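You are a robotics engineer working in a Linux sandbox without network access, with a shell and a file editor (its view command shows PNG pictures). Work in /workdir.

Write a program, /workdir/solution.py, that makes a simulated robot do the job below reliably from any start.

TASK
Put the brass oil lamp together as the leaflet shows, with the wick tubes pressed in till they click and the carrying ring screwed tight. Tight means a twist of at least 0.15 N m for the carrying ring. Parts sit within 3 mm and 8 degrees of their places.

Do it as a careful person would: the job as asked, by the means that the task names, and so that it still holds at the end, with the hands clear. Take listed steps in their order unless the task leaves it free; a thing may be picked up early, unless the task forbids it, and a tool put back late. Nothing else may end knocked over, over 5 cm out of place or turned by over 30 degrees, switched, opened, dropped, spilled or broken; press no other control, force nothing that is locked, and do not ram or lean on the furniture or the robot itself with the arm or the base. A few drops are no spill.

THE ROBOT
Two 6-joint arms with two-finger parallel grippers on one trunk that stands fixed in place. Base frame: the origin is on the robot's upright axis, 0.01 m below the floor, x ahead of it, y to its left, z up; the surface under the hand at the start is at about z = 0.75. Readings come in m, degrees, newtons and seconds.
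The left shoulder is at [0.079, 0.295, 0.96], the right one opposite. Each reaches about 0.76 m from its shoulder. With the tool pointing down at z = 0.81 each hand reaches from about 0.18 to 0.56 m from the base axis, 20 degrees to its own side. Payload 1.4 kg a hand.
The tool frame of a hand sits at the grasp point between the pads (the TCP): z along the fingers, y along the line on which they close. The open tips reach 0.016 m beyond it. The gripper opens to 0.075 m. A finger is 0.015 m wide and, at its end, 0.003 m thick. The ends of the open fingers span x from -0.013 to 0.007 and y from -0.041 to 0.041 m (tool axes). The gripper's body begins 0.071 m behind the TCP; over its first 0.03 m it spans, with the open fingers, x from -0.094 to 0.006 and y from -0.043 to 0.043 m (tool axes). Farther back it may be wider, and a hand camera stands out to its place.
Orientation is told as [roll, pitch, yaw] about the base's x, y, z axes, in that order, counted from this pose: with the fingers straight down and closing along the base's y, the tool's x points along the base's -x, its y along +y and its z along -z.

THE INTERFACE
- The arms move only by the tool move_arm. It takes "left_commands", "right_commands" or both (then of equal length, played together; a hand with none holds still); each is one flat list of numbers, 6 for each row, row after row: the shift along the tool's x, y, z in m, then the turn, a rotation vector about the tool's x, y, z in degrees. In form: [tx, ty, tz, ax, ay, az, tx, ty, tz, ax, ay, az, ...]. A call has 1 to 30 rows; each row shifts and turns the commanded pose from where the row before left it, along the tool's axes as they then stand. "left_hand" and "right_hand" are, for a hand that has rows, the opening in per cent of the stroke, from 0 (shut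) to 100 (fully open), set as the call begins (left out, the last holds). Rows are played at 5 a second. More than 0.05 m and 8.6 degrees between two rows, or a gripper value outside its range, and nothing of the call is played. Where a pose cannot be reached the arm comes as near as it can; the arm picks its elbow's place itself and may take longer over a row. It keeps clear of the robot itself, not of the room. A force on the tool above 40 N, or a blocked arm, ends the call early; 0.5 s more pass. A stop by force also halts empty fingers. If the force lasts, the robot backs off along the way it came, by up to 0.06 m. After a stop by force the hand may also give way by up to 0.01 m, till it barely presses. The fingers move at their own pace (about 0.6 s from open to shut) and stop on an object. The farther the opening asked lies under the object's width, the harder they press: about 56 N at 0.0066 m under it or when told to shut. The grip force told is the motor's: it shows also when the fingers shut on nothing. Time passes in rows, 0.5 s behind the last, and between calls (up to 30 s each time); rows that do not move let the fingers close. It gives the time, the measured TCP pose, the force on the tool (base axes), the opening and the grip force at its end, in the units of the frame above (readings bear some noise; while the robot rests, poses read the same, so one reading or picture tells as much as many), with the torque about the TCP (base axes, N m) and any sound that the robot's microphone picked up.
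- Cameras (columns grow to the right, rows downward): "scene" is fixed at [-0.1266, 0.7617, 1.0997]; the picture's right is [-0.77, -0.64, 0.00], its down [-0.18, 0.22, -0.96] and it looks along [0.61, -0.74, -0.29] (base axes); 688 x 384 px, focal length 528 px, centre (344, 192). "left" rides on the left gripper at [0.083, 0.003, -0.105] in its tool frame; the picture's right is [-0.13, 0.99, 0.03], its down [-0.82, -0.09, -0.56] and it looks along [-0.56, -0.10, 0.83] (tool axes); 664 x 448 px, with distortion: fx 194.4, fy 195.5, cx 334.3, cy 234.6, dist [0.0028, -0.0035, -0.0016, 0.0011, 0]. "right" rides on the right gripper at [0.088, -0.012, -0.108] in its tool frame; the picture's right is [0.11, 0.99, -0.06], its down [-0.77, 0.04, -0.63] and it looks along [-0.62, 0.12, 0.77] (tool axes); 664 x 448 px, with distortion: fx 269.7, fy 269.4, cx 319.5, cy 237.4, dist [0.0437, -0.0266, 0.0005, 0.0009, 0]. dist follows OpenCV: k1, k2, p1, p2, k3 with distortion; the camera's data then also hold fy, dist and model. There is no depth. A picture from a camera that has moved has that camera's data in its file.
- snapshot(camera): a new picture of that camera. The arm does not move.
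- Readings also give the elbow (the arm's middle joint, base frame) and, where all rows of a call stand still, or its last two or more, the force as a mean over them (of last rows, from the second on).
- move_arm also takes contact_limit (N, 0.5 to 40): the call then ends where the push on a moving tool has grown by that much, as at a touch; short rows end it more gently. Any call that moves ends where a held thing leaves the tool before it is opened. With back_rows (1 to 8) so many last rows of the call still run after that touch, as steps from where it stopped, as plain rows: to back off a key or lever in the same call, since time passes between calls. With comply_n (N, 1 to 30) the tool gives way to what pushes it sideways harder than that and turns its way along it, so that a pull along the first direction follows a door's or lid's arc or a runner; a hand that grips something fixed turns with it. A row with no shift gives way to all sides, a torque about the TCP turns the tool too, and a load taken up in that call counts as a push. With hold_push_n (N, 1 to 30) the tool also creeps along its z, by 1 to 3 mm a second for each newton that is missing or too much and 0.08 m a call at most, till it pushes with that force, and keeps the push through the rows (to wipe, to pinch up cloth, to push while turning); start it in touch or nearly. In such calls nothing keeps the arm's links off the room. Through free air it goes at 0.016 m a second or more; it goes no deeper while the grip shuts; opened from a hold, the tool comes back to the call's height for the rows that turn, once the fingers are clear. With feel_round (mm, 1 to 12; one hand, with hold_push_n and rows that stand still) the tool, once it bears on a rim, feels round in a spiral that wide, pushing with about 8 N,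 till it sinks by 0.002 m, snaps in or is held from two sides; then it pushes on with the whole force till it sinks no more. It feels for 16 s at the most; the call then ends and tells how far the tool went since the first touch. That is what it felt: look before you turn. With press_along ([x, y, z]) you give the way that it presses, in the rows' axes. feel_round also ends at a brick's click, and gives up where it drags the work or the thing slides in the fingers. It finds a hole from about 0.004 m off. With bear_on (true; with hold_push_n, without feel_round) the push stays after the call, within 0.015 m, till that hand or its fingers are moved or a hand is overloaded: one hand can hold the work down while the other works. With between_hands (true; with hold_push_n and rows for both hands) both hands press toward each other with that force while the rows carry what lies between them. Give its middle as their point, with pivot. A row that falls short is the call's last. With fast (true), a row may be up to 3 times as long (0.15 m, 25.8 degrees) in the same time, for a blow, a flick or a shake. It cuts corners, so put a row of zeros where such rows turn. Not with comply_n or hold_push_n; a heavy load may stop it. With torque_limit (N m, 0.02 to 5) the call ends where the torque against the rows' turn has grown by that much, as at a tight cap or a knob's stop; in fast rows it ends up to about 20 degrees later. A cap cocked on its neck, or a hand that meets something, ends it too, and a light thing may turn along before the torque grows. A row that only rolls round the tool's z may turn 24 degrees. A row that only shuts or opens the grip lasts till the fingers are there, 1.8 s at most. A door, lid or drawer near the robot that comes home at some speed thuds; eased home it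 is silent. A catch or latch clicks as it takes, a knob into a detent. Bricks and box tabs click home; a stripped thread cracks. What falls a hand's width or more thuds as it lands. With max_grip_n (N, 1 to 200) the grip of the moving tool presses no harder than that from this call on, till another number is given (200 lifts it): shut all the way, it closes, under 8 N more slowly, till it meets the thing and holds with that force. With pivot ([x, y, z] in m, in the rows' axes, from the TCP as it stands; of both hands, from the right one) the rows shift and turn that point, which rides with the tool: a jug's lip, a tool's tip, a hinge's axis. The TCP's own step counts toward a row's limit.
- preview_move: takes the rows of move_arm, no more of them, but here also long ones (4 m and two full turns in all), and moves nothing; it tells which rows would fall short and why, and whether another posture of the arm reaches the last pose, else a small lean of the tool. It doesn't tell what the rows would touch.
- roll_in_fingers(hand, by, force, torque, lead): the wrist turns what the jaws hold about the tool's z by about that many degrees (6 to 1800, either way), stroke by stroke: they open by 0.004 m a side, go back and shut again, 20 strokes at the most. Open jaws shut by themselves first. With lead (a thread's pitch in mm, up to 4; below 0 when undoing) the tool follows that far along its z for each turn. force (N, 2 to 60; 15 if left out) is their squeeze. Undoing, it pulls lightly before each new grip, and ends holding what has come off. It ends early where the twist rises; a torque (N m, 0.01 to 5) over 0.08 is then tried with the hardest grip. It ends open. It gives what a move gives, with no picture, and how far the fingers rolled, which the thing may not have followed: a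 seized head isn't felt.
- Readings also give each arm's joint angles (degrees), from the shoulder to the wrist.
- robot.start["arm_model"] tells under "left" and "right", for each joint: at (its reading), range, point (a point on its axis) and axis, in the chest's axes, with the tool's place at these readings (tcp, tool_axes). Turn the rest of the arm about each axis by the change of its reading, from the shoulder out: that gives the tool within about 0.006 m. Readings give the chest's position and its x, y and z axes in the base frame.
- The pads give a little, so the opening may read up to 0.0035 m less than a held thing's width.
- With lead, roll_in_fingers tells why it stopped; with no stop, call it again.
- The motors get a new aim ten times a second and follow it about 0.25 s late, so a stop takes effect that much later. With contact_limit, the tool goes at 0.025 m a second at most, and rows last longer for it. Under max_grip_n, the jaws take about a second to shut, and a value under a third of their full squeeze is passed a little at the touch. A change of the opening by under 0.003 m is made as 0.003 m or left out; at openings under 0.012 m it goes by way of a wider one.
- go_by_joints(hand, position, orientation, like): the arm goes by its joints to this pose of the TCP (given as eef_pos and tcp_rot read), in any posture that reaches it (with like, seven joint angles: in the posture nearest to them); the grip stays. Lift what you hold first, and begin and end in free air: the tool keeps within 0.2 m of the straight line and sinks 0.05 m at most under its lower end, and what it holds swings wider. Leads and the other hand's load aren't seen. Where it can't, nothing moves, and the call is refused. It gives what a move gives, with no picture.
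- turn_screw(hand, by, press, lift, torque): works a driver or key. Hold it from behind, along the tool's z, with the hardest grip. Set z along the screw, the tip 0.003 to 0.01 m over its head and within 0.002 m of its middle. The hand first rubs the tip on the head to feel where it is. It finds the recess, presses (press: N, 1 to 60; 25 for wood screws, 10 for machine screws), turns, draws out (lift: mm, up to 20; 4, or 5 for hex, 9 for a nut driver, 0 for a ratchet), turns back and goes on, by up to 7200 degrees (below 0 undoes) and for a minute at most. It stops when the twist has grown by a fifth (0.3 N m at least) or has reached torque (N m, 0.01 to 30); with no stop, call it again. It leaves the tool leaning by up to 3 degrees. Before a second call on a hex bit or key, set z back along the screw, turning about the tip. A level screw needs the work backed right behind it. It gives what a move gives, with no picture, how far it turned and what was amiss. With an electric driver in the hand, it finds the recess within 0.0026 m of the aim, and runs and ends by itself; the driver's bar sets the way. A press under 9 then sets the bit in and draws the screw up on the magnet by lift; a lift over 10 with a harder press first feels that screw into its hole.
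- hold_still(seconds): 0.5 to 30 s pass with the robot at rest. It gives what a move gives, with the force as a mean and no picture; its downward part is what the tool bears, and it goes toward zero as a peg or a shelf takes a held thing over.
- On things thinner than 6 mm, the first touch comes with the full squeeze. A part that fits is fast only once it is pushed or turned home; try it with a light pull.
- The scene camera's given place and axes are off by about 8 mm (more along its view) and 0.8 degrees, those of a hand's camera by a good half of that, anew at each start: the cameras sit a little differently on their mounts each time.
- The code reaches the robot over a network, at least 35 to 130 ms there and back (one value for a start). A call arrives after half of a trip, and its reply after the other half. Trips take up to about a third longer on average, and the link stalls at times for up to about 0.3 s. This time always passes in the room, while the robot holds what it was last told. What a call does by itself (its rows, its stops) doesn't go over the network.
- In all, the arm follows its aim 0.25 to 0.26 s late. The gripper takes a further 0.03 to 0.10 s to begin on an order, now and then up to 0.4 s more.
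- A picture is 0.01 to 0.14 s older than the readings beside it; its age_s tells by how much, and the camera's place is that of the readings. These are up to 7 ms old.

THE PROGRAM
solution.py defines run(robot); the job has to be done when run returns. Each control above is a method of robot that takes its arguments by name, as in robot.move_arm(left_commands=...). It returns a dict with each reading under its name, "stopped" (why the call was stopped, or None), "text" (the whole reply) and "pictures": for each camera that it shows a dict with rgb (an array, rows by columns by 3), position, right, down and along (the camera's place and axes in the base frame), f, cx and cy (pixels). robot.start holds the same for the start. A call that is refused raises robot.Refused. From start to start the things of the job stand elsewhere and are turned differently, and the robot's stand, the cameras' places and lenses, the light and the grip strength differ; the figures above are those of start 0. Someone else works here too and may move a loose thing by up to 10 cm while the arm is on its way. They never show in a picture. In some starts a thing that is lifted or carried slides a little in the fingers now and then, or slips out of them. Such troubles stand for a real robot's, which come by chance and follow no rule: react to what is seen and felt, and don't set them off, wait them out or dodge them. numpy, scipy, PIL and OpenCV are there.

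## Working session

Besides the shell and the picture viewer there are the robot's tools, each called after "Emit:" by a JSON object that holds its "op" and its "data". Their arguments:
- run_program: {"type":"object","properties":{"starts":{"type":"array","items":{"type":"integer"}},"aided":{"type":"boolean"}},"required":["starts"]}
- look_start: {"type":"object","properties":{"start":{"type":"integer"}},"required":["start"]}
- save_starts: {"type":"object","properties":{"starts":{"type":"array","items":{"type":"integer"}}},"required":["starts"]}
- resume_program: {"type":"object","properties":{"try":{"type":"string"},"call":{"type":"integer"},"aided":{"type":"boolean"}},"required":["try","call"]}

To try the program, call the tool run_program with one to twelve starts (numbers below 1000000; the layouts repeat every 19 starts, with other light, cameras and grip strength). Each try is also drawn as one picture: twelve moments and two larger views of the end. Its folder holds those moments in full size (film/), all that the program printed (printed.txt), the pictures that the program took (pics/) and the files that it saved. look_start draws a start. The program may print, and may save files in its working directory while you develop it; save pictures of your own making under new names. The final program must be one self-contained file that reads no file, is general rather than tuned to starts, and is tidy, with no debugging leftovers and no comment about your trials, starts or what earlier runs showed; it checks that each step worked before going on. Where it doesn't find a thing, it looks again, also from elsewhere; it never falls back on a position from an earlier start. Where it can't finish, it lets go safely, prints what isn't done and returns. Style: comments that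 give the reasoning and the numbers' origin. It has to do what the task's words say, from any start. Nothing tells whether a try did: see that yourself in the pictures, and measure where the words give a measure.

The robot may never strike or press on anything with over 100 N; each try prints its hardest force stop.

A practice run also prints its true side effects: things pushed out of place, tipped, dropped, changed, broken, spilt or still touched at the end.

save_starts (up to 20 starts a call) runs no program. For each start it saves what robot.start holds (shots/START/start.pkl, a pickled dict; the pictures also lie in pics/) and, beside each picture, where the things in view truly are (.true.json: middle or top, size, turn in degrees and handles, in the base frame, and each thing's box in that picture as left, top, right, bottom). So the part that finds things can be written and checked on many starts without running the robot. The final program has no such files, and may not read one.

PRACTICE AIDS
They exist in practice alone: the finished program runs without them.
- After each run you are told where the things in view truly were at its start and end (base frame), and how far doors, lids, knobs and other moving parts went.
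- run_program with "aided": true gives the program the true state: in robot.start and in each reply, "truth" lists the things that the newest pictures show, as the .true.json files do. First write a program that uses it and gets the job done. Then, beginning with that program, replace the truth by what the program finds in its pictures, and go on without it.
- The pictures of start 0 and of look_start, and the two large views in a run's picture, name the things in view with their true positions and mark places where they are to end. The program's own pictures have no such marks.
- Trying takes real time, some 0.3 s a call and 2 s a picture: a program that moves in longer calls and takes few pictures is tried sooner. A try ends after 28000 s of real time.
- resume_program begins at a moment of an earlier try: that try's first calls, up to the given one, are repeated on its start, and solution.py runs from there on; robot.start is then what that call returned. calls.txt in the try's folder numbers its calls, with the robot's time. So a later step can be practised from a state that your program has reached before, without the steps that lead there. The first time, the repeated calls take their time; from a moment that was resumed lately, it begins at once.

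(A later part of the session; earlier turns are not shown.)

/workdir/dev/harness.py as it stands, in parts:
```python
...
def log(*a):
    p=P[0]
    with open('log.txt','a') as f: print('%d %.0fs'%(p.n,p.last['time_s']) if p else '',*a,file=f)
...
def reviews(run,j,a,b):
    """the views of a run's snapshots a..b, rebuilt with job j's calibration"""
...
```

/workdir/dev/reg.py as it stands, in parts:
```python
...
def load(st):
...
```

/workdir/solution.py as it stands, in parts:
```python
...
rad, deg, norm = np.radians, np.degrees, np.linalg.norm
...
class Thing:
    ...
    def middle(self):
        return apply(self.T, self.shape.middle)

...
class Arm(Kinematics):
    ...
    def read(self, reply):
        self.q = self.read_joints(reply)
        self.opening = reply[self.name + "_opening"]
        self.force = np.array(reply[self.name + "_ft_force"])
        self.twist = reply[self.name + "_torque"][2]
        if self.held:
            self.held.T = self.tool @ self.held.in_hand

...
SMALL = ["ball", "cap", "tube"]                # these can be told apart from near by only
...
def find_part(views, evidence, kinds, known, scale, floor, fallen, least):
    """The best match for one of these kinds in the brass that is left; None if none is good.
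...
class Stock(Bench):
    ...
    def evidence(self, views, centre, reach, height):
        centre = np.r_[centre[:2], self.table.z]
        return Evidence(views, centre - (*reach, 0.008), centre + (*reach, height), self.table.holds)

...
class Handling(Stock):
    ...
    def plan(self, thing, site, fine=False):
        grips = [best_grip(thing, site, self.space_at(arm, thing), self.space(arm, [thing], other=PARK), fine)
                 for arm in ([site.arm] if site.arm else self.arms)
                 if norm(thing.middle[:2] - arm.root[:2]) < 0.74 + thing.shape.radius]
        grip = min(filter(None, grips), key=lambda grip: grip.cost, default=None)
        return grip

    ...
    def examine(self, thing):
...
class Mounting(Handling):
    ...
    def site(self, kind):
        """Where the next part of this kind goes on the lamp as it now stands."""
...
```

View /workdir/tmp/sheet.png

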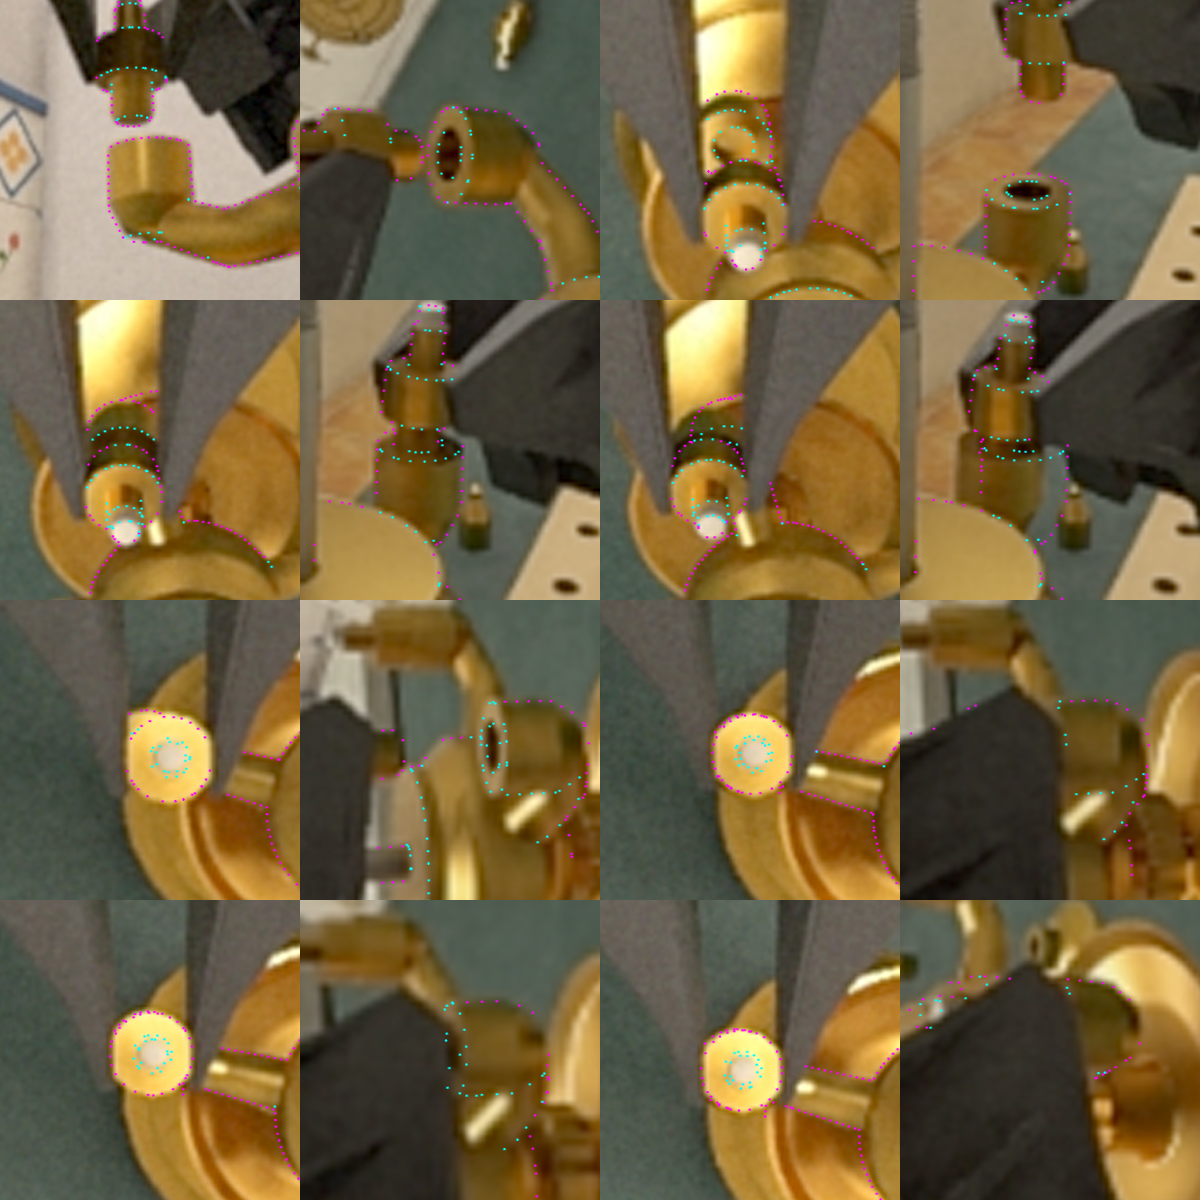

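```bash
cd /workdir/dev; cat > t_exam15.py <<'E'
from rect import *
import re
os.chdir('/workdir/tmp')
sol.log=print; sol.show=lambda *a,**k:None
for run,ck,n,kind in [('061_start112','03',538,'ball'),('061_start112','stock',187,'ball'),('061_start113','03',376,'ball'),('061_start121','05',446,'tube'),('061_start121','06',514,'tube'),('061_start121','07',619,'tube'),('061_start121','04',402,'font')]:
    j=load(f'/workdir/runs/{run}/ck_{ck}.pkl')[1]; j.__class__=Job
    views=reviews(run,j,n-6,n)[-2:]
    j.close_ups=lambda *a,**k:views
    L=open(f'/workdir/runs/{run}/log.txt').read().split('\n')
    m=np.array(re.search(r'\[(.*?)\]',next(x for x in L if x.startswith(f'{n} ') and 'plan '+kind in x)).group(1).split(),float)
    t=min((p for p in j.parts if p.kind==kind),key=lambda p:norm(p.middle-m))
    a=t.T[:3,2].round(2); j.examine(t); print(run,n,kind,a,'->',t.T[:3,2].round(2),t.middle.round(3))
    if kind=='tube':
        j.parts.remove(t); ev=j.evidence(views,t.middle,(.04,.04),.06)
        f=find_part(views,ev,SMALL,j.parts,j.scale,j.table.z,['tube'],.33); print('  found',f.kind,f.T[:3,2].round(2))
    elif len(j.lamp): print(j.plan(t,j.site(kind)) is not None)
E
python t_exam15.py && cd .. && python dev/build.py /workdir/solution.py; cp solution.py tmp/solution_064.py; wc -l solution.py; python -c "import solution"; diff tmp/solution_058.py solution.py; grep -n "log(\|dump(\|show(\|checkpoint\|#dev" solution.py
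```

```text
FLIPPED
refit ball [ 0.  -0.3 -0.1] [0.51 0.52]
061_start112 538 ball [ 0.71 -0.71  0.  ] -> [ 0.99 -0.16  0.01] [0.409 0.22  0.757]
plan ball [0.409 0.22  0.757] 90 ('left', 2.33, (0, 0, 11), 74, array([ 0.414, -0.076,  0.834]), 0)
True
refit ball [-0.2 -0.3  0.1] [0.44 0.44]
061_start112 187 ball [-0.  0.  1.] -> [-0.  0.  1.] [ 0.714 -0.114  0.754]
refit ball [-0.4 -0.2 -0.1] [0.59 0.65]
061_start113 376 ball [ 0. -0.  1.] -> [ 0. -0.  1.] [0.324 0.039 0.759]
plan ball [0.324 0.039 0.759] 0 ('left', 0.61, (0, 0, 11), 48, array([ 0.367, -0.161,  0.838]), 0)
True
refit tube [ 0.6  0.  -0.8] [0.49 0.5 ]
061_start121 446 tube [-0.41  0.91 -0.  ] -> [-0.4   0.91 -0.  ] [0.365 0.276 0.74 ]
    guesses [0.367 0.271 0.741] t90 0.60 t90 0.54 t90~ 0.52 t90~ 0.51 t89 0.40 t89 0.39 c90 0.35 t87~ 0.35
  found tube [-0.4   0.91 -0.  ]
refit tube [0.  0.1 0.1] [0.5  0.46]
061_start121 514 tube [-0.17  0.99  0.  ] -> [-0.18  0.98  0.  ] [0.328 0.104 0.74 ]
    guesses [0.328 0.097 0.738] t90 0.67 t89 0.66 t89~ 0.59 t89~ 0.56 c89 0.35 c90 0.35 t89 0.34 t89 0.31
  found tube [-0.18  0.98 -0.  ]
refit tube [-0.2  0.  -0.1] [0.37 0.39]
061_start121 619 tube [-0.15  0.99 -0.  ] -> [-0.16  0.99 -0.01] [ 0.614 -0.015  0.74 ]
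    guesses [ 0.615 -0.021  0.741] t90 0.62 t90 0.58 t90~ 0.51 t89 0.32 t89 0.31 c90 0.28 c90 0.27 c90 0.27
  found tube [-0.16  0.99 -0.  ]
refit font [-1.   0.5  0.5] [0.64 0.53]
061_start121 402 font [ 0. -0.  1.] -> [ 0. -0.  1.] [ 0.464 -0.26   0.751]
plan font [ 0.464 -0.26   0.751] 0 ('right', 0.09, (0, 0, 22), 36, array([ 0.382, -0.069,  0.844]), 0)
True
unused constant TCP
/workdir/solution.py 2943 lines
2943 solution.py
507a508,512
>     def racked(self):
>         """Whether it is a shield that stands; only the rack or the shade arm can keep one so."""
>         return self.kind == "shield" and bool(self.T[2, 2] > 0.95)
> 
>     @property
1140c1145,1146
<         """Spreads a path over more rows where it is tight, since a slow arm keeps to it better."""
---
>         """Spreads a path over more rows where it is tight, since a slow arm keeps to it better. A part
>         is carried at half speed all the way: one that falls keeps its speed, and could roll off the table."""
1142c1148
<         rows = np.cumsum(0.2 * self.ROOMY / np.clip(self.clearance(fine, opening), 0.2 * self.ROOMY, 0.8 * self.ROOMY))
---
>         rows = np.cumsum(0.2 / np.clip(self.clearance(fine, opening) / self.ROOMY, 0.2, 0.4 if self.arm.held else 0.8))
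1560,1562c1566,1572
< def end_for_end(tube):
<     """A tube turned about its collar. Its outline fits fairly well that way, too."""
<     return Thing("tube", tube.T @ pose(0.029 * tube.scale * Z) @ spin(X, np.pi), tube.scale)
---
> def look_alikes(thing):
>     """Other poses in which a part's outline is much the same: a tube turned end for end about
>     its collar, and a ball upright or with its bore in any level direction."""
>     lying = spin(Z, azimuth(thing.T[:3, 2]) + rad(np.arange(-90, 90, 22.5))) @ spin(Y, np.pi / 2)
>     poses = {"tube": [thing.T @ pose(0.029 * thing.scale * Z) @ spin(X, np.pi)],
>              "ball": pose(thing.middle) @ [np.eye(4), *lying] @ pose(-thing.shape.middle)}
>     return [Thing(thing.kind, T, thing.scale) for T in poses.get(thing.kind, [])]
1593c1603
<         pairs += rated([end_for_end(guess) for _, guess in pairs if guess.kind == "tube"][:2], nearest, known, 0.01)
---
>         pairs += rated([look_alikes(guess)[0] for _, guess in pairs if guess.kind == "tube"][:2], nearest, known, 0.01)
1975c1985,1988
<     return tools[askew < 0.62], costs[askew < 0.62]
---
>     # The fingers cannot tilt a shield in its rack. They turn the rack with it, and may by under 30 degrees.
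>     costs += thing.racked * (tools[:, 2, 1] / 0.06) ** 2
>     fitting = askew < (0.45 if thing.racked else 0.62)
>     return tools[fitting], costs[fitting]
2100,2103c2113,2117
<         if thing.kind == "tube":
<             twin, others = end_for_end(thing), [part for part in self.parts if part is not thing]
<             if any(best is twin for _, best in rated([copy.copy(thing), twin], views, others, 0.05)[:1]):
<                 thing.T = twin.T
---
>         if twins := look_alikes(thing):   # such a part may have turned over, or spun as it was let go
>             pairs = rated([copy.copy(thing)] + twins, views, [part for part in self.parts if part is not thing], 0.05)
>             best = max(pairs, key=lambda pair: pair[0] - 0.03 * (pair[1] in twins), default=(0, None))[1]
>             if best in twins:
>                 thing.T = best.T
2138c2152,2153
<         if abs(arm.opening / MM - hold.width * thing.scale) > min(4, 0.7 * hold.width):
---
>         spare = 7 if thing.racked else min(4, 0.7 * hold.width)   # the rack may keep a shield askew between the pads
>         if not -min(4, 0.7 * hold.width) < arm.opening / MM - hold.width * thing.scale < spare:
2140a2156
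>             self.release(arm)   # whatever they have got instead must not be carried off
2144c2160
<         if thing.kind == "shield" and thing.T[2, 2] > 0.95:
---
>         if thing.racked:
2415,2417c2431,2432
<             racked = kind == "shield" and thing.T[2, 2] > 0.95   # it could only be laid worse
<             grip = self.plan(thing, site) or racked and self.plan(thing, site, fine=True)
<             better = None if grip and (grip.cost < bearable or racked) else self.halfway(thing, site)
---
>             grip = self.plan(thing, site, fine=thing.racked)   # a shield could only be laid worse than it stands
>             better = None if grip and (grip.cost < bearable or thing.racked) else self.halfway(thing, site)
560:        r, g, b = np.moveaxis(np.log((colours + np.float32(4)) / np.float32(self.arm.table_colour + 4)), -1, 0)
1541:    _, g, b = np.log(colours + 0.05).T
1631:    around = sample(free * np.log(tones[..., 1] + 4), view.project((dish.T @ turns @ pose(spots))[..., :3, 3]))
1777:        cost = strain(arm, q) + 0.8 * norm((q - arm.q) * JOINT_COST, axis=1) - np.log(np.linalg.det(known + knowledge(eyes)))
```

```bash
cd /workdir; cmp solution.py tmp/solution_064.py && echo same; df -h /workdir | tail -1; free -m | head -2
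```

```text
same
/dev/vda        252G   32G   50G  39% /
               total        used        free      shared  buff/cache   available
Mem:            3983         370        3576          13         298        3613
```

Emit:
{"op": "run_program", "data": {"starts": [122,123,124,125,126,127]}}

```text
start 122: the program ran to its end; ended at 1897 s after 1127 calls; force stops 0; side effects: none; picture: runs/064_start122/film.png
truly, at the start (base frame, m): lamp foot middle [0.483, 0.059, 0.842], turned -71.0 degrees; brass baluster middle [0.352, 0.041, 0.763], turned -22.0 degrees; drip dish middle [0.541, 0.263, 0.751], turned -173.0 degrees; four-spout oil font middle [0.469, -0.111, 0.76], turned 12.0 degrees; font lid middle [0.606, 0.099, 0.752], turned 25.0 degrees; snuffer cap middle [0.47, 0.228, 0.755], turned -150.0 degrees; snuffer cap middle [0.347, 0.125, 0.755], turned -133.0 degrees; snuffer cap middle [0.345, 0.288, 0.755], turned 111.0 degrees; snuffer cap middle [0.52, 0.398, 0.755], turned -46.0 degrees; shade arm middle [0.671, -0.092, 0.762], turned 123.0 degrees; brass shield middle [0.426, -0.314, 0.783], turned -39.0 degrees; brass shield middle [0.475, -0.345, 0.783], turned 147.0 degrees; wick tube middle [0.603, 0.358, 0.749], turned 12.0 degrees; wick tube middle [0.39, 0.485, 0.749], turned 166.0 degrees; wick tube middle [0.567, 0.377, 0.749], turned -101.0 degrees; wick tube middle [0.435, 0.168, 0.749], turned 95.0 degrees
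truly, at the end (base frame, m): lamp foot middle [0.401, -0.071, 0.842], turned -87.0 degrees; brass baluster middle [0.401, -0.071, 0.791], turned 26.0 degrees; drip dish middle [0.4, -0.071, 0.823], turned 126.0 degrees; ribbed ball middle [0.401, -0.072, 0.843], turned 40.0 degrees; four-spout oil font middle [0.4, -0.071, 0.872], turned 34.0 degrees; font lid middle [0.401, -0.071, 0.901], turned -3.0 degrees; snuffer cap middle [0.412, -0.011, 0.908], turned 173.0 degrees; snuffer cap middle [0.46, -0.082, 0.908], turned 177.0 degrees; snuffer cap middle [0.341, -0.059, 0.908], turned -3.0 degrees; snuffer cap middle [0.389, -0.13, 0.908], turned -118.0 degrees; shade arm middle [0.401, -0.071, 0.909], turned 124.0 degrees; brass shield middle [0.349, 0.006, 0.925], turned -56.0 degrees; brass shield middle [0.453, -0.149, 0.925], turned 123.0 degrees; wick tube middle [0.341, -0.06, 0.892], turned 37.0 degrees; wick tube middle [0.389, -0.13, 0.892], turned 152.0 degrees; wick tube middle [0.411, -0.012, 0.892], turned 112.0 degrees
the lamp is put together

start 123: the program ran to its end; ended at 2169 s after 1261 calls; force stops 0; side effects: none; picture: runs/064_start123/film.png
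truly, at the start (base frame, m): lamp foot middle [0.535, -0.071, 0.848], turned 77.0 degrees; brass baluster middle [0.672, 0.187, 0.771], turned -128.0 degrees; drip dish middle [0.346, -0.041, 0.759], turned -147.0 degrees; ribbed ball middle [0.531, 0.056, 0.76], turned 103.0 degrees; four-spout oil font middle [0.356, -0.218, 0.768], turned -52.0 degrees; font lid middle [0.704, -0.19, 0.76], turned 152.0 degrees; snuffer cap middle [0.399, 0.04, 0.763], turned 82.0 degrees; snuffer cap middle [0.567, 0.283, 0.763], turned -47.0 degrees; snuffer cap middle [0.353, 0.31, 0.763], turned 77.0 degrees; snuffer cap middle [0.453, 0.102, 0.763], turned -21.0 degrees; shade arm middle [0.509, -0.347, 0.77], turned 107.0 degrees; brass shield middle [0.344, -0.393, 0.79], turned 179.0 degrees; brass shield middle [0.4, -0.397, 0.79], turned -11.0 degrees; wick tube middle [0.594, 0.207, 0.758], turned 51.0 degrees; wick tube middle [0.526, 0.296, 0.758], turned -72.0 degrees; wick tube middle [0.348, 0.194, 0.758], turned -95.0 degrees
truly, at the end (base frame, m): lamp foot middle [0.382, -0.057, 0.848], turned 94.0 degrees; brass baluster middle [0.382, -0.057, 0.798], turned -158.0 degrees; drip dish middle [0.382, -0.057, 0.829], turned -116.0 degrees; ribbed ball middle [0.382, -0.057, 0.848], turned 82.0 degrees; four-spout oil font middle [0.382, -0.057, 0.877], turned -56.0 degrees; font lid middle [0.382, -0.057, 0.905], turned 179.0 degrees; snuffer cap middle [0.325, -0.046, 0.911], turned 138.0 degrees; snuffer cap middle [0.394, 0.0, 0.911], turned -107.0 degrees; snuffer cap middle [0.37, -0.114, 0.911], turned 98.0 degrees; snuffer cap middle [0.439, -0.069, 0.911], turned -31.0 degrees; shade arm middle [0.382, -0.057, 0.912], turned 122.0 degrees;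 brass shield middle [0.334, 0.019, 0.928], turned -60.0 degrees; brass shield middle [0.43, -0.134, 0.928], turned -57.0 degrees; wick tube middle [0.325, -0.046, 0.896], turned 59.0 degrees; wick tube middle [0.393, 0.0, 0.896], turned 109.0 degrees; wick tube middle [0.439, -0.069, 0.896], turned 107.0 degrees
setback: the foot is not on its spot
the lamp is put together

start 124: the program ran to its end; ended at 2183 s after 1270 calls; force stops 0; side effects: none; picture: runs/064_start124/film.png
truly, at the start (base frame, m): lamp foot middle [0.433, -0.212, 0.831], turned -57.0 degrees; brass baluster middle [0.588, -0.216, 0.753], turned 69.0 degrees; drip dish middle [0.58, -0.033, 0.74], turned -108.0 degrees; ribbed ball middle [0.43, 0.239, 0.741], turned 132.0 degrees; four-spout oil font middle [0.322, -0.351, 0.749], turned 174.0 degrees; font lid middle [0.447, -0.406, 0.741], turned -133.0 degrees; snuffer cap middle [0.583, -0.014, 0.749], turned 43.0 degrees; snuffer cap middle [0.341, 0.026, 0.744], turned 46.0 degrees; snuffer cap middle [0.314, -0.136, 0.744], turned 123.0 degrees; snuffer cap middle [0.615, -0.274, 0.744], turned -162.0 degrees; shade arm middle [0.572, -0.458, 0.751], turned -82.0 degrees; brass shield middle [0.314, -0.471, 0.772], turned 154.0 degrees; brass shield middle [0.366, -0.496, 0.772], turned 154.0 degrees; wick tube middle [0.559, 0.201, 0.739], turned 164.0 degrees; wick tube middle [0.529, 0.1, 0.739], turned 63.0 degrees; wick tube middle [0.647, -0.076, 0.739], turned 60.0 degrees
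truly, at the end (base frame, m): lamp foot middle [0.398, -0.102, 0.831], turned -67.0 degrees; brass baluster middle [0.398, -0.102, 0.78], turned 143.0 degrees; drip dish middle [0.398, -0.102, 0.812], turned -153.0 degrees; ribbed ball middle [0.398, -0.102, 0.832], turned 150.0 degrees; four-spout oil font middle [0.398, -0.102, 0.861], turned -56.0 degrees; font lid middle [0.398, -0.102, 0.89], turned -82.0 degrees; snuffer cap middle [0.457, -0.114, 0.897], turned -22.0 degrees; snuffer cap middle [0.41, -0.043, 0.897], turned 64.0 degrees; snuffer cap middle [0.386, -0.161, 0.897], turned -158.0 degrees; snuffer cap middle [0.339, -0.091, 0.897], turned -140.0 degrees; shade arm middle [0.398, -0.102, 0.897], turned -56.0 degrees; brass shield middle [0.449, -0.179, 0.913], turned -58.0 degrees; brass shield middle [0.346, -0.025, 0.913], turned -57.0 degrees; wick tube middle [0.41, -0.043, 0.881], turned 51.0 degrees; wick tube middle [0.457, -0.113, 0.881], turned -179.0 degrees; wick tube middle [0.387, -0.161, 0.881], turned 160.0 degrees
setback: the tube is no longer where it was
the lamp is put together

start 125: the program ran to its end; ended at 1953 s after 1132 calls; force stops 0; side effects: none; picture: runs/064_start125/film.png
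truly, at the start (base frame, m): lamp foot middle [0.514, 0.036, 0.845], turned -84.0 degrees; brass baluster middle [0.44, 0.369, 0.765], turned 149.0 degrees; drip dish middle [0.536, 0.262, 0.752], turned -75.0 degrees; ribbed ball middle [0.398, 0.146, 0.753], turned -172.0 degrees; four-spout oil font middle [0.423, -0.208, 0.761], turned 5.0 degrees; font lid middle [0.579, -0.178, 0.753], turned 39.0 degrees; snuffer cap middle [0.396, 0.105, 0.756], turned -59.0 degrees; snuffer cap middle [0.288, 0.375, 0.756], turned -113.0 degrees; snuffer cap middle [0.603, 0.066, 0.756], turned -71.0 degrees; shade arm middle [0.762, -0.224, 0.763], turned 56.0 degrees; brass shield middle [0.456, -0.312, 0.785], turned 4.0 degrees; brass shield middle [0.515, -0.312, 0.785], turned 179.0 degrees; wick tube middle [0.321, 0.108, 0.751], turned -21.0 degrees; wick tube middle [0.507, 0.458, 0.751], turned -107.0 degrees; wick tube middle [0.227, 0.371, 0.751], turned -26.0 degrees; wick tube middle [0.442, 0.201, 0.751], turned 61.0 degrees
truly, at the end (base frame, m): lamp foot middle [0.372, -0.07, 0.845], turned -87.0 degrees; brass baluster middle [0.372, -0.071, 0.793], turned 156.0 degrees; drip dish middle [0.372, -0.07, 0.825], turned -154.0 degrees; ribbed ball middle [0.372, -0.07, 0.846], turned 171.0 degrees; four-spout oil font middle [0.373, -0.07, 0.876], turned 31.0 degrees; font lid middle [0.372, -0.07, 0.905], turned 69.0 degrees; snuffer cap middle [0.432, -0.084, 0.912], turned -80.0 degrees; snuffer cap middle [0.312, -0.055, 0.912], turned 84.0 degrees; snuffer cap middle [0.358, -0.13, 0.912], turned -73.0 degrees; snuffer cap middle [0.388, -0.011, 0.912], turned -103.0 degrees; shade arm middle [0.372, -0.071, 0.913], turned 120.0 degrees;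 brass shield middle [0.42, -0.153, 0.929], turned -62.0 degrees; brass shield middle [0.324, 0.011, 0.929], turned 119.0 degrees; wick tube middle [0.432, -0.085, 0.896], turned 118.0 degrees; wick tube middle [0.313, -0.056, 0.896], turned 102.0 degrees; wick tube middle [0.387, -0.011, 0.896], turned 97.0 degrees
the lamp is put together

start 126: the program ran to its end; ended at 1950 s after 1132 calls; force stops 0; side effects: none; picture: runs/064_start126/film.png
truly, at the start (base frame, m): lamp foot middle [0.529, 0.039, 0.849], turned -84.0 degrees; brass baluster middle [0.67, -0.036, 0.769], turned -103.0 degrees; drip dish middle [0.563, 0.255, 0.756], turned -121.0 degrees; ribbed ball middle [0.368, 0.12, 0.757], turned 11.0 degrees; four-spout oil font middle [0.417, -0.166, 0.765], turned -7.0 degrees; font lid middle [0.58, -0.152, 0.757], turned -179.0 degrees; snuffer cap middle [0.312, 0.388, 0.76], turned 51.0 degrees; snuffer cap middle [0.487, 0.453, 0.76], turned 119.0 degrees; snuffer cap middle [0.3, 0.326, 0.76], turned 8.0 degrees; snuffer cap middle [0.361, -0.038, 0.76], turned 119.0 degrees; shade arm middle [0.726, -0.092, 0.768], turned 178.0 degrees; brass shield middle [0.443, -0.292, 0.789], turned -90.0 degrees; brass shield middle [0.502, -0.29, 0.789], turned -178.0 degrees; wick tube middle [0.506, 0.374, 0.755], turned 127.0 degrees; wick tube middle [0.599, 0.371, 0.755], turned -23.0 degrees; wick tube middle [0.35, 0.068, 0.755], turned 71.0 degrees
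truly, at the end (base frame, m): lamp foot middle [0.394, -0.151, 0.849], turned -102.0 degrees; brass baluster middle [0.393, -0.151, 0.797], turned -130.0 degrees; drip dish middle [0.394, -0.151, 0.829], turned 162.0 degrees; ribbed ball middle [0.393, -0.151, 0.85], turned 9.0 degrees; four-spout oil font middle [0.394, -0.151, 0.879], turned 23.0 degrees; font lid middle [0.393, -0.151, 0.909], turned 174.0 degrees; snuffer cap middle [0.371, -0.208, 0.916], turned 49.0 degrees; snuffer cap middle [0.417, -0.094, 0.916], turned 56.0 degrees; snuffer cap middle [0.337, -0.127, 0.916], turned 48.0 degrees; snuffer cap middle [0.451, -0.174, 0.916], turned 96.0 degrees; shade arm middle [0.394, -0.151, 0.916], turned 114.0 degrees; brass shield middle [0.356, -0.065, 0.933], turned -67.0 degrees; brass shield middle [0.431, -0.238, 0.933], turned -67.0 degrees; wick tube middle [0.417, -0.094, 0.899], turned 130.0 degrees; wick tube middle [0.337, -0.128, 0.899], turned 76.0 degrees; wick tube middle [0.45, -0.174, 0.899], turned 93.0 degrees
the lamp is put together

start 127: the program ran to its end; ended at 2049 s after 1162 calls; force stops 0; side effects: none; picture: runs/064_start127/film.png
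truly, at the start (base frame, m): lamp foot middle [0.534, -0.019, 0.835], turned -121.0 degrees; brass baluster middle [0.651, -0.224, 0.755], turned 70.0 degrees; drip dish middle [0.62, 0.136, 0.742], turned 109.0 degrees; ribbed ball middle [0.436, -0.452, 0.743], turned -96.0 degrees; four-spout oil font middle [0.349, -0.062, 0.751], turned -99.0 degrees; font lid middle [0.415, 0.031, 0.743], turned 152.0 degrees; snuffer cap middle [0.42, 0.272, 0.746], turned 66.0 degrees; snuffer cap middle [0.363, 0.06, 0.746], turned -84.0 degrees; snuffer cap middle [0.345, 0.208, 0.746], turned -173.0 degrees; snuffer cap middle [0.636, -0.085, 0.746], turned -46.0 degrees; shade arm middle [0.431, -0.209, 0.754], turned 5.0 degrees; brass shield middle [0.417, -0.333, 0.775], turned 180.0 degrees; brass shield middle [0.477, -0.333, 0.775], turned 7.0 degrees; wick tube middle [0.47, 0.095, 0.741], turned -19.0 degrees; wick tube middle [0.332, 0.138, 0.741], turned -43.0 degrees; wick tube middle [0.589, 0.276, 0.741], turned 50.0 degrees
truly, at the end (base frame, m): lamp foot middle [0.402, -0.11, 0.835], turned -115.0 degrees; brass baluster middle [0.402, -0.11, 0.783], turned 139.0 degrees; drip dish middle [0.401, -0.11, 0.815], turned 23.0 degrees; ribbed ball middle [0.402, -0.11, 0.836], turned -51.0 degrees; four-spout oil font middle [0.402, -0.11, 0.866], turned -57.0 degrees; font lid middle [0.402, -0.11, 0.895], turned 142.0 degrees; snuffer cap middle [0.415, -0.05, 0.902], turned 41.0 degrees; snuffer cap middle [0.461, -0.124, 0.902], turned -80.0 degrees; snuffer cap middle [0.388, -0.17, 0.902], turned 129.0 degrees; snuffer cap middle [0.341, -0.097, 0.902], turned -34.0 degrees; shade arm middle [0.402, -0.11, 0.902], turned 122.0 degrees; brass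 shield middle [0.452, -0.191, 0.919], turned -60.0 degrees; brass shield middle [0.351, -0.03, 0.919], turned -58.0 degrees; wick tube middle [0.415, -0.05, 0.886], turned 117.0 degrees; wick tube middle [0.461, -0.123, 0.886], turned 108.0 degrees; wick tube middle [0.342, -0.097, 0.886], turned 95.0 degrees
setback: the font is no longer where it was
the lamp is put together
```

```bash
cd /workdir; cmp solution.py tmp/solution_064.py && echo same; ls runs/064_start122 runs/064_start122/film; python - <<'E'
import cv2
print(cv2.imread('runs/064_start122/film.png').shape)
E
cat runs/064_start122/printed.txt | cut -c1-400; tail -3 runs/064_start122/calls.txt
```

```text
same
runs/064_start122:
calls.txt
film
film.png
pics
printed.txt
solution.py

runs/064_start122/film:
00_0s.png
01_51s.png
02_101s.png
03_180s.png
04_286s.png
05_449s.png
06_686s.png
07_850s.png
08_1048s.png
09_1291s.png
10_1595s.png
11_1897s.png
(1000, 1280, 3)
the lamp is put together
1125 1888.3 s snapshot
1126 1891.6 s go_by_joints
1127 1896.5 s move_arm
```

View /workdir/runs/064_start122/film.png

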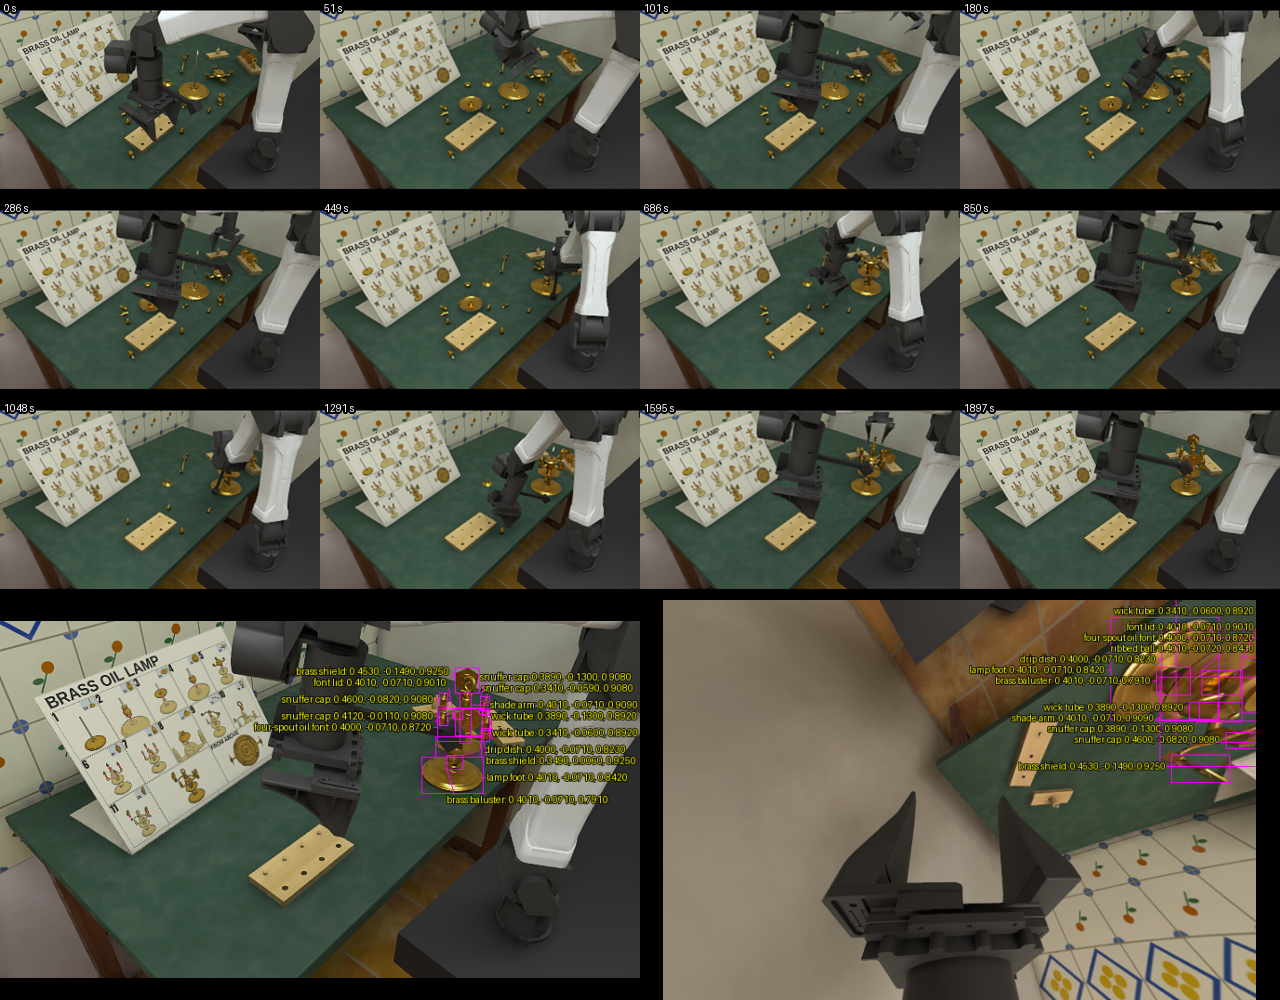

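Emit:
{"op": "run_program", "data": {"starts": [128,129,130,131,132,133]}}

```text
start 128: the program ran to its end; ended at 2408 s after 1395 calls; force stops 0; side effects: none; picture: runs/065_start128/film.png
truly, at the start (base frame, m): lamp foot middle [0.466, 0.017, 0.84], turned -89.0 degrees; brass baluster middle [0.597, 0.005, 0.76], turned -157.0 degrees; drip dish middle [0.487, 0.241, 0.748], turned -67.0 degrees; ribbed ball middle [0.437, 0.335, 0.749], turned -149.0 degrees; four-spout oil font middle [0.427, -0.194, 0.756], turned 113.0 degrees; font lid middle [0.317, -0.083, 0.749], turned -123.0 degrees; snuffer cap middle [0.33, 0.478, 0.751], turned -128.0 degrees; snuffer cap middle [0.496, 0.152, 0.751], turned -135.0 degrees; snuffer cap middle [0.522, 0.303, 0.745], turned -9.0 degrees; snuffer cap middle [0.431, 0.165, 0.751], turned 158.0 degrees; shade arm middle [0.709, -0.063, 0.759], turned -145.0 degrees; brass shield middle [0.497, -0.319, 0.78], turned -173.0 degrees; brass shield middle [0.556, -0.313, 0.78], turned -77.0 degrees; wick tube middle [0.502, 0.346, 0.746], turned 131.0 degrees; wick tube middle [0.205, 0.234, 0.746], turned 176.0 degrees; wick tube middle [0.354, 0.08, 0.746], turned 175.0 degrees
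truly, at the end (base frame, m): lamp foot middle [0.382, -0.063, 0.84], turned -87.0 degrees; brass baluster middle [0.383, -0.064, 0.788], turned -159.0 degrees; drip dish middle [0.383, -0.063, 0.82], turned -38.0 degrees; ribbed ball middle [0.383, -0.064, 0.841], turned -158.0 degrees; four-spout oil font middle [0.383, -0.063, 0.87], turned 121.0 degrees; font lid middle [0.382, -0.063, 0.9], turned -124.0 degrees; snuffer cap middle [0.398, -0.004, 0.907], turned 127.0 degrees; snuffer cap middle [0.367, -0.122, 0.907], turned -169.0 degrees; snuffer cap middle [0.323, -0.048, 0.907], turned 112.0 degrees; snuffer cap middle [0.441, -0.079, 0.907], turned 144.0 degrees; shade arm middle [0.382, -0.063, 0.907], turned -59.0 degrees; brass shield middle [0.334, 0.018, 0.924], turned 122.0 degrees; brass shield middle [0.43, -0.145, 0.924], turned -61.0 degrees; wick tube middle [0.368, -0.122, 0.89], turned 147.0 degrees; wick tube middle [0.324, -0.048, 0.89], turned 147.0 degrees; wick tube middle [0.398, -0.004, 0.89], turned -34.0 degrees
setback: the dish is no longer where it was
setback: the right arm was stopped: stopped in row 17 (right hand): the held thing left the tool; the commanded pose is now the measured one
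setback: the tube is not put in
setback: the tube is no longer where it was
setback: the lamp is not where it was
setback: the shield is no longer where it was
the lamp is put together

start 129: the program ran to its end; ended at 2300 s after 1342 calls; force stops 0; side effects: none; picture: runs/065_start129/film.png
truly, at the start (base frame, m): lamp foot middle [0.482, -0.103, 0.846], turned -34.0 degrees; brass baluster middle [0.345, -0.096, 0.769], turned 105.0 degrees; drip dish middle [0.574, 0.06, 0.757], turned -88.0 degrees; ribbed ball middle [0.764, -0.156, 0.758], turned -77.0 degrees; four-spout oil font middle [0.609, -0.174, 0.765], turned 80.0 degrees; font lid middle [0.301, -0.184, 0.758], turned -142.0 degrees; snuffer cap middle [0.643, 0.145, 0.76], turned 55.0 degrees; snuffer cap middle [0.471, 0.357, 0.76], turned 170.0 degrees; snuffer cap middle [0.585, 0.259, 0.76], turned -150.0 degrees; snuffer cap middle [0.341, 0.15, 0.76], turned 168.0 degrees; shade arm middle [0.333, -0.274, 0.768], turned 162.0 degrees; brass shield middle [0.357, -0.424, 0.788], turned 150.0 degrees; brass shield middle [0.406, -0.452, 0.788], turned 62.0 degrees; wick tube middle [0.484, 0.085, 0.755], turned -12.0 degrees; wick tube middle [0.53, 0.227, 0.755], turned 53.0 degrees; wick tube middle [0.521, 0.166, 0.755], turned -13.0 degrees
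truly, at the end (base frame, m): lamp foot middle [0.381, -0.098, 0.846], turned -26.0 degrees; brass baluster middle [0.382, -0.098, 0.796], turned -97.0 degrees; drip dish middle [0.381, -0.098, 0.827], turned -116.0 degrees; ribbed ball middle [0.382, -0.098, 0.847], turned -38.0 degrees; four-spout oil font middle [0.381, -0.098, 0.876], turned 121.0 degrees; font lid middle [0.382, -0.098, 0.904], turned -112.0 degrees; snuffer cap middle [0.366, -0.155, 0.911], turned 25.0 degrees; snuffer cap middle [0.323, -0.083, 0.911], turned 95.0 degrees; snuffer cap middle [0.396, -0.041, 0.911], turned 151.0 degrees; snuffer cap middle [0.438, -0.112, 0.911], turned 127.0 degrees; shade arm middle [0.381, -0.098, 0.911], turned 116.0 degrees; brass shield middle [0.341, -0.016, 0.927], turned 117.0 degrees; brass shield middle [0.422, -0.18, 0.927], turned 115.0 degrees; wick tube middle [0.324, -0.083, 0.895], turned 86.0 degrees; wick tube middle [0.396, -0.041, 0.895], turned 114.0 degrees; wick tube middle [0.367, -0.155, 0.895], turned 122.0 degrees
setback: there is no way to get hold of the ball
setback: the left arm was stopped: stopped in row 7 (left hand): the held thing left the tool; the commanded pose is now the measured one
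setback: the baluster is not put in
the lamp is put together

start 130: the program ran to its end; ended at 2093 s after 1203 calls; force stops 0; side effects: none; picture: runs/065_start130/film.png
truly, at the start (base frame, m): lamp foot middle [0.496, -0.05, 0.849], turned -10.0 degrees; brass baluster middle [0.32, -0.087, 0.77], turned 50.0 degrees; drip dish middle [0.512, 0.197, 0.758], turned 43.0 degrees; ribbed ball middle [0.324, -0.248, 0.759], turned 114.0 degrees; four-spout oil font middle [0.453, -0.238, 0.766], turned -93.0 degrees; font lid middle [0.65, -0.15, 0.759], turned 89.0 degrees; snuffer cap middle [0.548, 0.095, 0.762], turned -105.0 degrees; snuffer cap middle [0.428, 0.304, 0.762], turned -4.0 degrees; snuffer cap middle [0.569, 0.16, 0.755], turned -122.0 degrees; snuffer cap middle [0.371, -0.025, 0.762], turned -52.0 degrees; shade arm middle [0.644, -0.358, 0.769], turned 89.0 degrees; brass shield middle [0.388, -0.379, 0.79], turned -60.0 degrees; brass shield middle [0.436, -0.346, 0.79], turned 27.0 degrees; wick tube middle [0.475, 0.118, 0.756], turned 11.0 degrees; wick tube middle [0.285, 0.131, 0.756], turned 0.0 degrees; wick tube middle [0.516, 0.081, 0.756], turned 65.0 degrees
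truly, at the end (base frame, m): lamp foot middle [0.371, -0.069, 0.849], turned 4.0 degrees; brass baluster middle [0.371, -0.069, 0.797], turned 20.0 degrees; drip dish middle [0.372, -0.068, 0.829], turned -2.0 degrees; ribbed ball middle [0.372, -0.069, 0.85], turned 129.0 degrees; four-spout oil font middle [0.372, -0.068, 0.879], turned -54.0 degrees; font lid middle [0.372, -0.068, 0.908], turned 99.0 degrees; snuffer cap middle [0.363, -0.127, 0.915], turned -144.0 degrees; snuffer cap middle [0.381, -0.009, 0.915], turned -62.0 degrees; snuffer cap middle [0.312, -0.059, 0.915], turned -123.0 degrees; snuffer cap middle [0.431, -0.077, 0.915], turned -41.0 degrees; shade arm middle [0.372, -0.069, 0.915], turned 126.0 degrees; brass shield middle [0.318, 0.007, 0.932], turned -54.0 degrees; brass shield middle [0.426, -0.145, 0.932], turned 125.0 degrees; wick tube middle [0.362, -0.128, 0.899], turned 137.0 degrees; wick tube middle [0.431, -0.077, 0.899], turned 103.0 degrees; wick tube middle [0.312, -0.059, 0.899], turned 81.0 degrees
the lamp is put together

start 131: the program ran to its end; ended at 2232 s after 1289 calls; force stops 0; side effects: none; picture: runs/065_start131/film.png
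truly, at the start (base frame, m): lamp foot middle [0.574, -0.169, 0.844], turned -176.0 degrees; brass baluster middle [0.626, 0.206, 0.767], turned 123.0 degrees; drip dish middle [0.669, 0.086, 0.755], turned -27.0 degrees; ribbed ball middle [0.717, -0.114, 0.756], turned 124.0 degrees; four-spout oil font middle [0.412, -0.077, 0.764], turned -122.0 degrees; font lid middle [0.724, -0.313, 0.756], turned 175.0 degrees; snuffer cap middle [0.376, 0.186, 0.759], turned -149.0 degrees; snuffer cap middle [0.568, 0.36, 0.759], turned -154.0 degrees; snuffer cap middle [0.519, 0.225, 0.774], turned -105.0 degrees; snuffer cap middle [0.43, 0.177, 0.759], turned 174.0 degrees; shade arm middle [0.429, -0.314, 0.766], turned 147.0 degrees; brass shield middle [0.45, -0.452, 0.787], turned 180.0 degrees; brass shield middle [0.506, -0.445, 0.787], turned -173.0 degrees; wick tube middle [0.374, 0.02, 0.754], turned 134.0 degrees; wick tube middle [0.482, 0.364, 0.754], turned -59.0 degrees; wick tube middle [0.455, 0.244, 0.754], turned -13.0 degrees
truly, at the end (base frame, m): lamp foot middle [0.425, -0.085, 0.844], turned -176.0 degrees; brass baluster middle [0.425, -0.085, 0.794], turned 113.0 degrees; drip dish middle [0.425, -0.085, 0.825], turned -69.0 degrees; ribbed ball middle [0.425, -0.085, 0.845], turned 144.0 degrees; four-spout oil font middle [0.424, -0.085, 0.873], turned 33.0 degrees; font lid middle [0.425, -0.085, 0.902], turned -145.0 degrees; snuffer cap middle [0.482, -0.097, 0.909], turned -171.0 degrees; snuffer cap middle [0.413, -0.142, 0.909], turned 147.0 degrees; snuffer cap middle [0.367, -0.073, 0.909], turned -171.0 degrees; snuffer cap middle [0.436, -0.027, 0.909], turned 158.0 degrees; shade arm middle [0.425, -0.085, 0.909], turned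 -58.0 degrees; brass shield middle [0.376, -0.008, 0.925], turned -58.0 degrees; brass shield middle [0.473, -0.162, 0.925], turned -58.0 degrees; wick tube middle [0.482, -0.097, 0.893], turned 107.0 degrees; wick tube middle [0.437, -0.027, 0.893], turned 133.0 degrees; wick tube middle [0.367, -0.073, 0.893], turned -104.0 degrees
setback: the lid is no longer where it was
setback: there is no way to get hold of the lid
the lamp is put together

start 132: the program ran to its end; ended at 4575 s after 2710 calls; force stops 0; side effects: none; picture: runs/065_start132/film.png
truly, at the start (base frame, m): lamp foot middle [0.462, 0.01, 0.85], turned -97.0 degrees; brass baluster middle [0.513, 0.124, 0.771], turned 0.0 degrees; drip dish middle [0.504, 0.226, 0.759], turned -69.0 degrees; ribbed ball middle [0.325, 0.041, 0.76], turned 178.0 degrees; four-spout oil font middle [0.375, -0.174, 0.768], turned 6.0 degrees; font lid middle [0.478, 0.315, 0.76], turned 48.0 degrees; snuffer cap middle [0.52, 0.213, 0.767], turned -86.0 degrees; snuffer cap middle [0.642, 0.128, 0.763], turned -67.0 degrees; snuffer cap middle [0.604, 0.256, 0.763], turned 41.0 degrees; snuffer cap middle [0.267, 0.156, 0.763], turned 58.0 degrees; shade arm middle [0.532, -0.157, 0.77], turned -94.0 degrees; brass shield middle [0.405, -0.368, 0.791], turned -46.0 degrees; brass shield middle [0.451, -0.333, 0.791], turned -144.0 degrees; wick tube middle [0.426, 0.263, 0.757], turned 81.0 degrees; wick tube middle [0.44, 0.115, 0.757], turned -48.0 degrees; wick tube middle [0.599, 0.201, 0.757], turned -101.0 degrees
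truly, at the end (base frame, m): lamp foot middle [0.359, -0.147, 0.85], turned -133.0 degrees; brass baluster middle [0.359, -0.146, 0.798], turned -60.0 degrees; drip dish middle [0.36, -0.147, 0.83], turned -83.0 degrees; ribbed ball middle [0.36, -0.147, 0.85], turned -128.0 degrees; four-spout oil font middle [0.359, -0.147, 0.879], turned 116.0 degrees; font lid middle [0.36, -0.147, 0.908], turned -12.0 degrees; snuffer cap middle [0.302, -0.127, 0.915], turned 63.0 degrees; snuffer cap middle [0.339, -0.203, 0.915], turned -120.0 degrees; snuffer cap middle [0.379, -0.09, 0.915], turned 7.0 degrees; snuffer cap middle [0.415, -0.167, 0.915], turned 6.0 degrees; shade arm middle [0.359, -0.147, 0.915], turned -65.0 degrees; brass shield middle [0.398, -0.23, 0.932], turned -66.0 degrees; brass shield middle [0.32, -0.063, 0.932], turned -66.0 degrees; wick tube middle [0.379, -0.09, 0.899], turned 129.0 degrees; wick tube middle [0.415, -0.167, 0.899], turned 88.0 degrees; wick tube middle [0.303, -0.127, 0.899], turned 72.0 degrees
setback: the left arm was stopped: stopped in row 1 (left hand): the held thing left the tool; the commanded pose is now the measured one
setback: the fingers missed the cap
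setback: the fingers do not get to their place
setback: there is no way to get hold of the cap
setback: the foot is not on its spot
setback: the cap is no longer where it was
setback: the fingers do not get to their place
setback: there is no way to get hold of the cap
setback: the cap is no longer where it was
setback: the cap is no longer where it was
setback: the tube is no longer where it was
the lamp is put together

start 133: the program ran to its end; ended at 2039 s after 1175 calls; force stops 0; side effects: none; picture: runs/065_start133/film.png
truly, at the start (base frame, m): lamp foot middle [0.554, 0.048, 0.853], turned -158.0 degrees; brass baluster middle [0.279, 0.345, 0.772], turned 50.0 degrees; drip dish middle [0.586, 0.191, 0.76], turned -63.0 degrees; ribbed ball middle [0.494, -0.131, 0.761], turned 19.0 degrees; four-spout oil font middle [0.391, -0.046, 0.768], turned 2.0 degrees; font lid middle [0.416, 0.102, 0.761], turned 131.0 degrees; snuffer cap middle [0.382, 0.313, 0.779], turned 157.0 degrees; snuffer cap middle [0.458, 0.282, 0.763], turned 122.0 degrees; snuffer cap middle [0.468, 0.142, 0.763], turned -43.0 degrees; snuffer cap middle [0.264, 0.268, 0.763], turned -4.0 degrees; shade arm middle [0.587, -0.116, 0.771], turned -131.0 degrees; brass shield middle [0.442, -0.346, 0.793], turned -165.0 degrees; brass shield middle [0.5, -0.336, 0.793], turned -171.0 degrees; wick tube middle [0.459, 0.32, 0.758], turned 0.0 degrees; wick tube middle [0.537, 0.332, 0.758], turned 144.0 degrees; wick tube middle [0.446, 0.465, 0.758], turned 26.0 degrees
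truly, at the end (base frame, m): lamp foot middle [0.372, -0.138, 0.853], turned 166.0 degrees; brass baluster middle [0.372, -0.138, 0.8], turned 52.0 degrees; drip dish middle [0.372, -0.138, 0.833], turned -131.0 degrees; ribbed ball middle [0.372, -0.138, 0.854], turned 67.0 degrees; four-spout oil font middle [0.372, -0.138, 0.884], turned 22.0 degrees; font lid middle [0.372, -0.138, 0.913], turned 143.0 degrees; snuffer cap middle [0.316, -0.114, 0.92], turned 59.0 degrees; snuffer cap middle [0.397, -0.081, 0.92], turned 84.0 degrees; snuffer cap middle [0.428, -0.162, 0.92], turned -67.0 degrees; snuffer cap middle [0.348, -0.196, 0.92], turned -55.0 degrees; shade arm middle [0.372, -0.138, 0.921], turned -68.0 degrees; brass shield middle [0.336, -0.05, 0.937], turned 111.0 degrees; brass shield middle [0.407, -0.227, 0.937], turned -69.0 degrees; wick tube middle [0.429, -0.162, 0.904], turned 85.0 degrees; wick tube middle [0.315, -0.114, 0.904], turned 44.0 degrees; wick tube middle [0.348, -0.195, 0.904], turned 129.0 degrees
setback: the ball is no longer where it was
the lamp is put together
```

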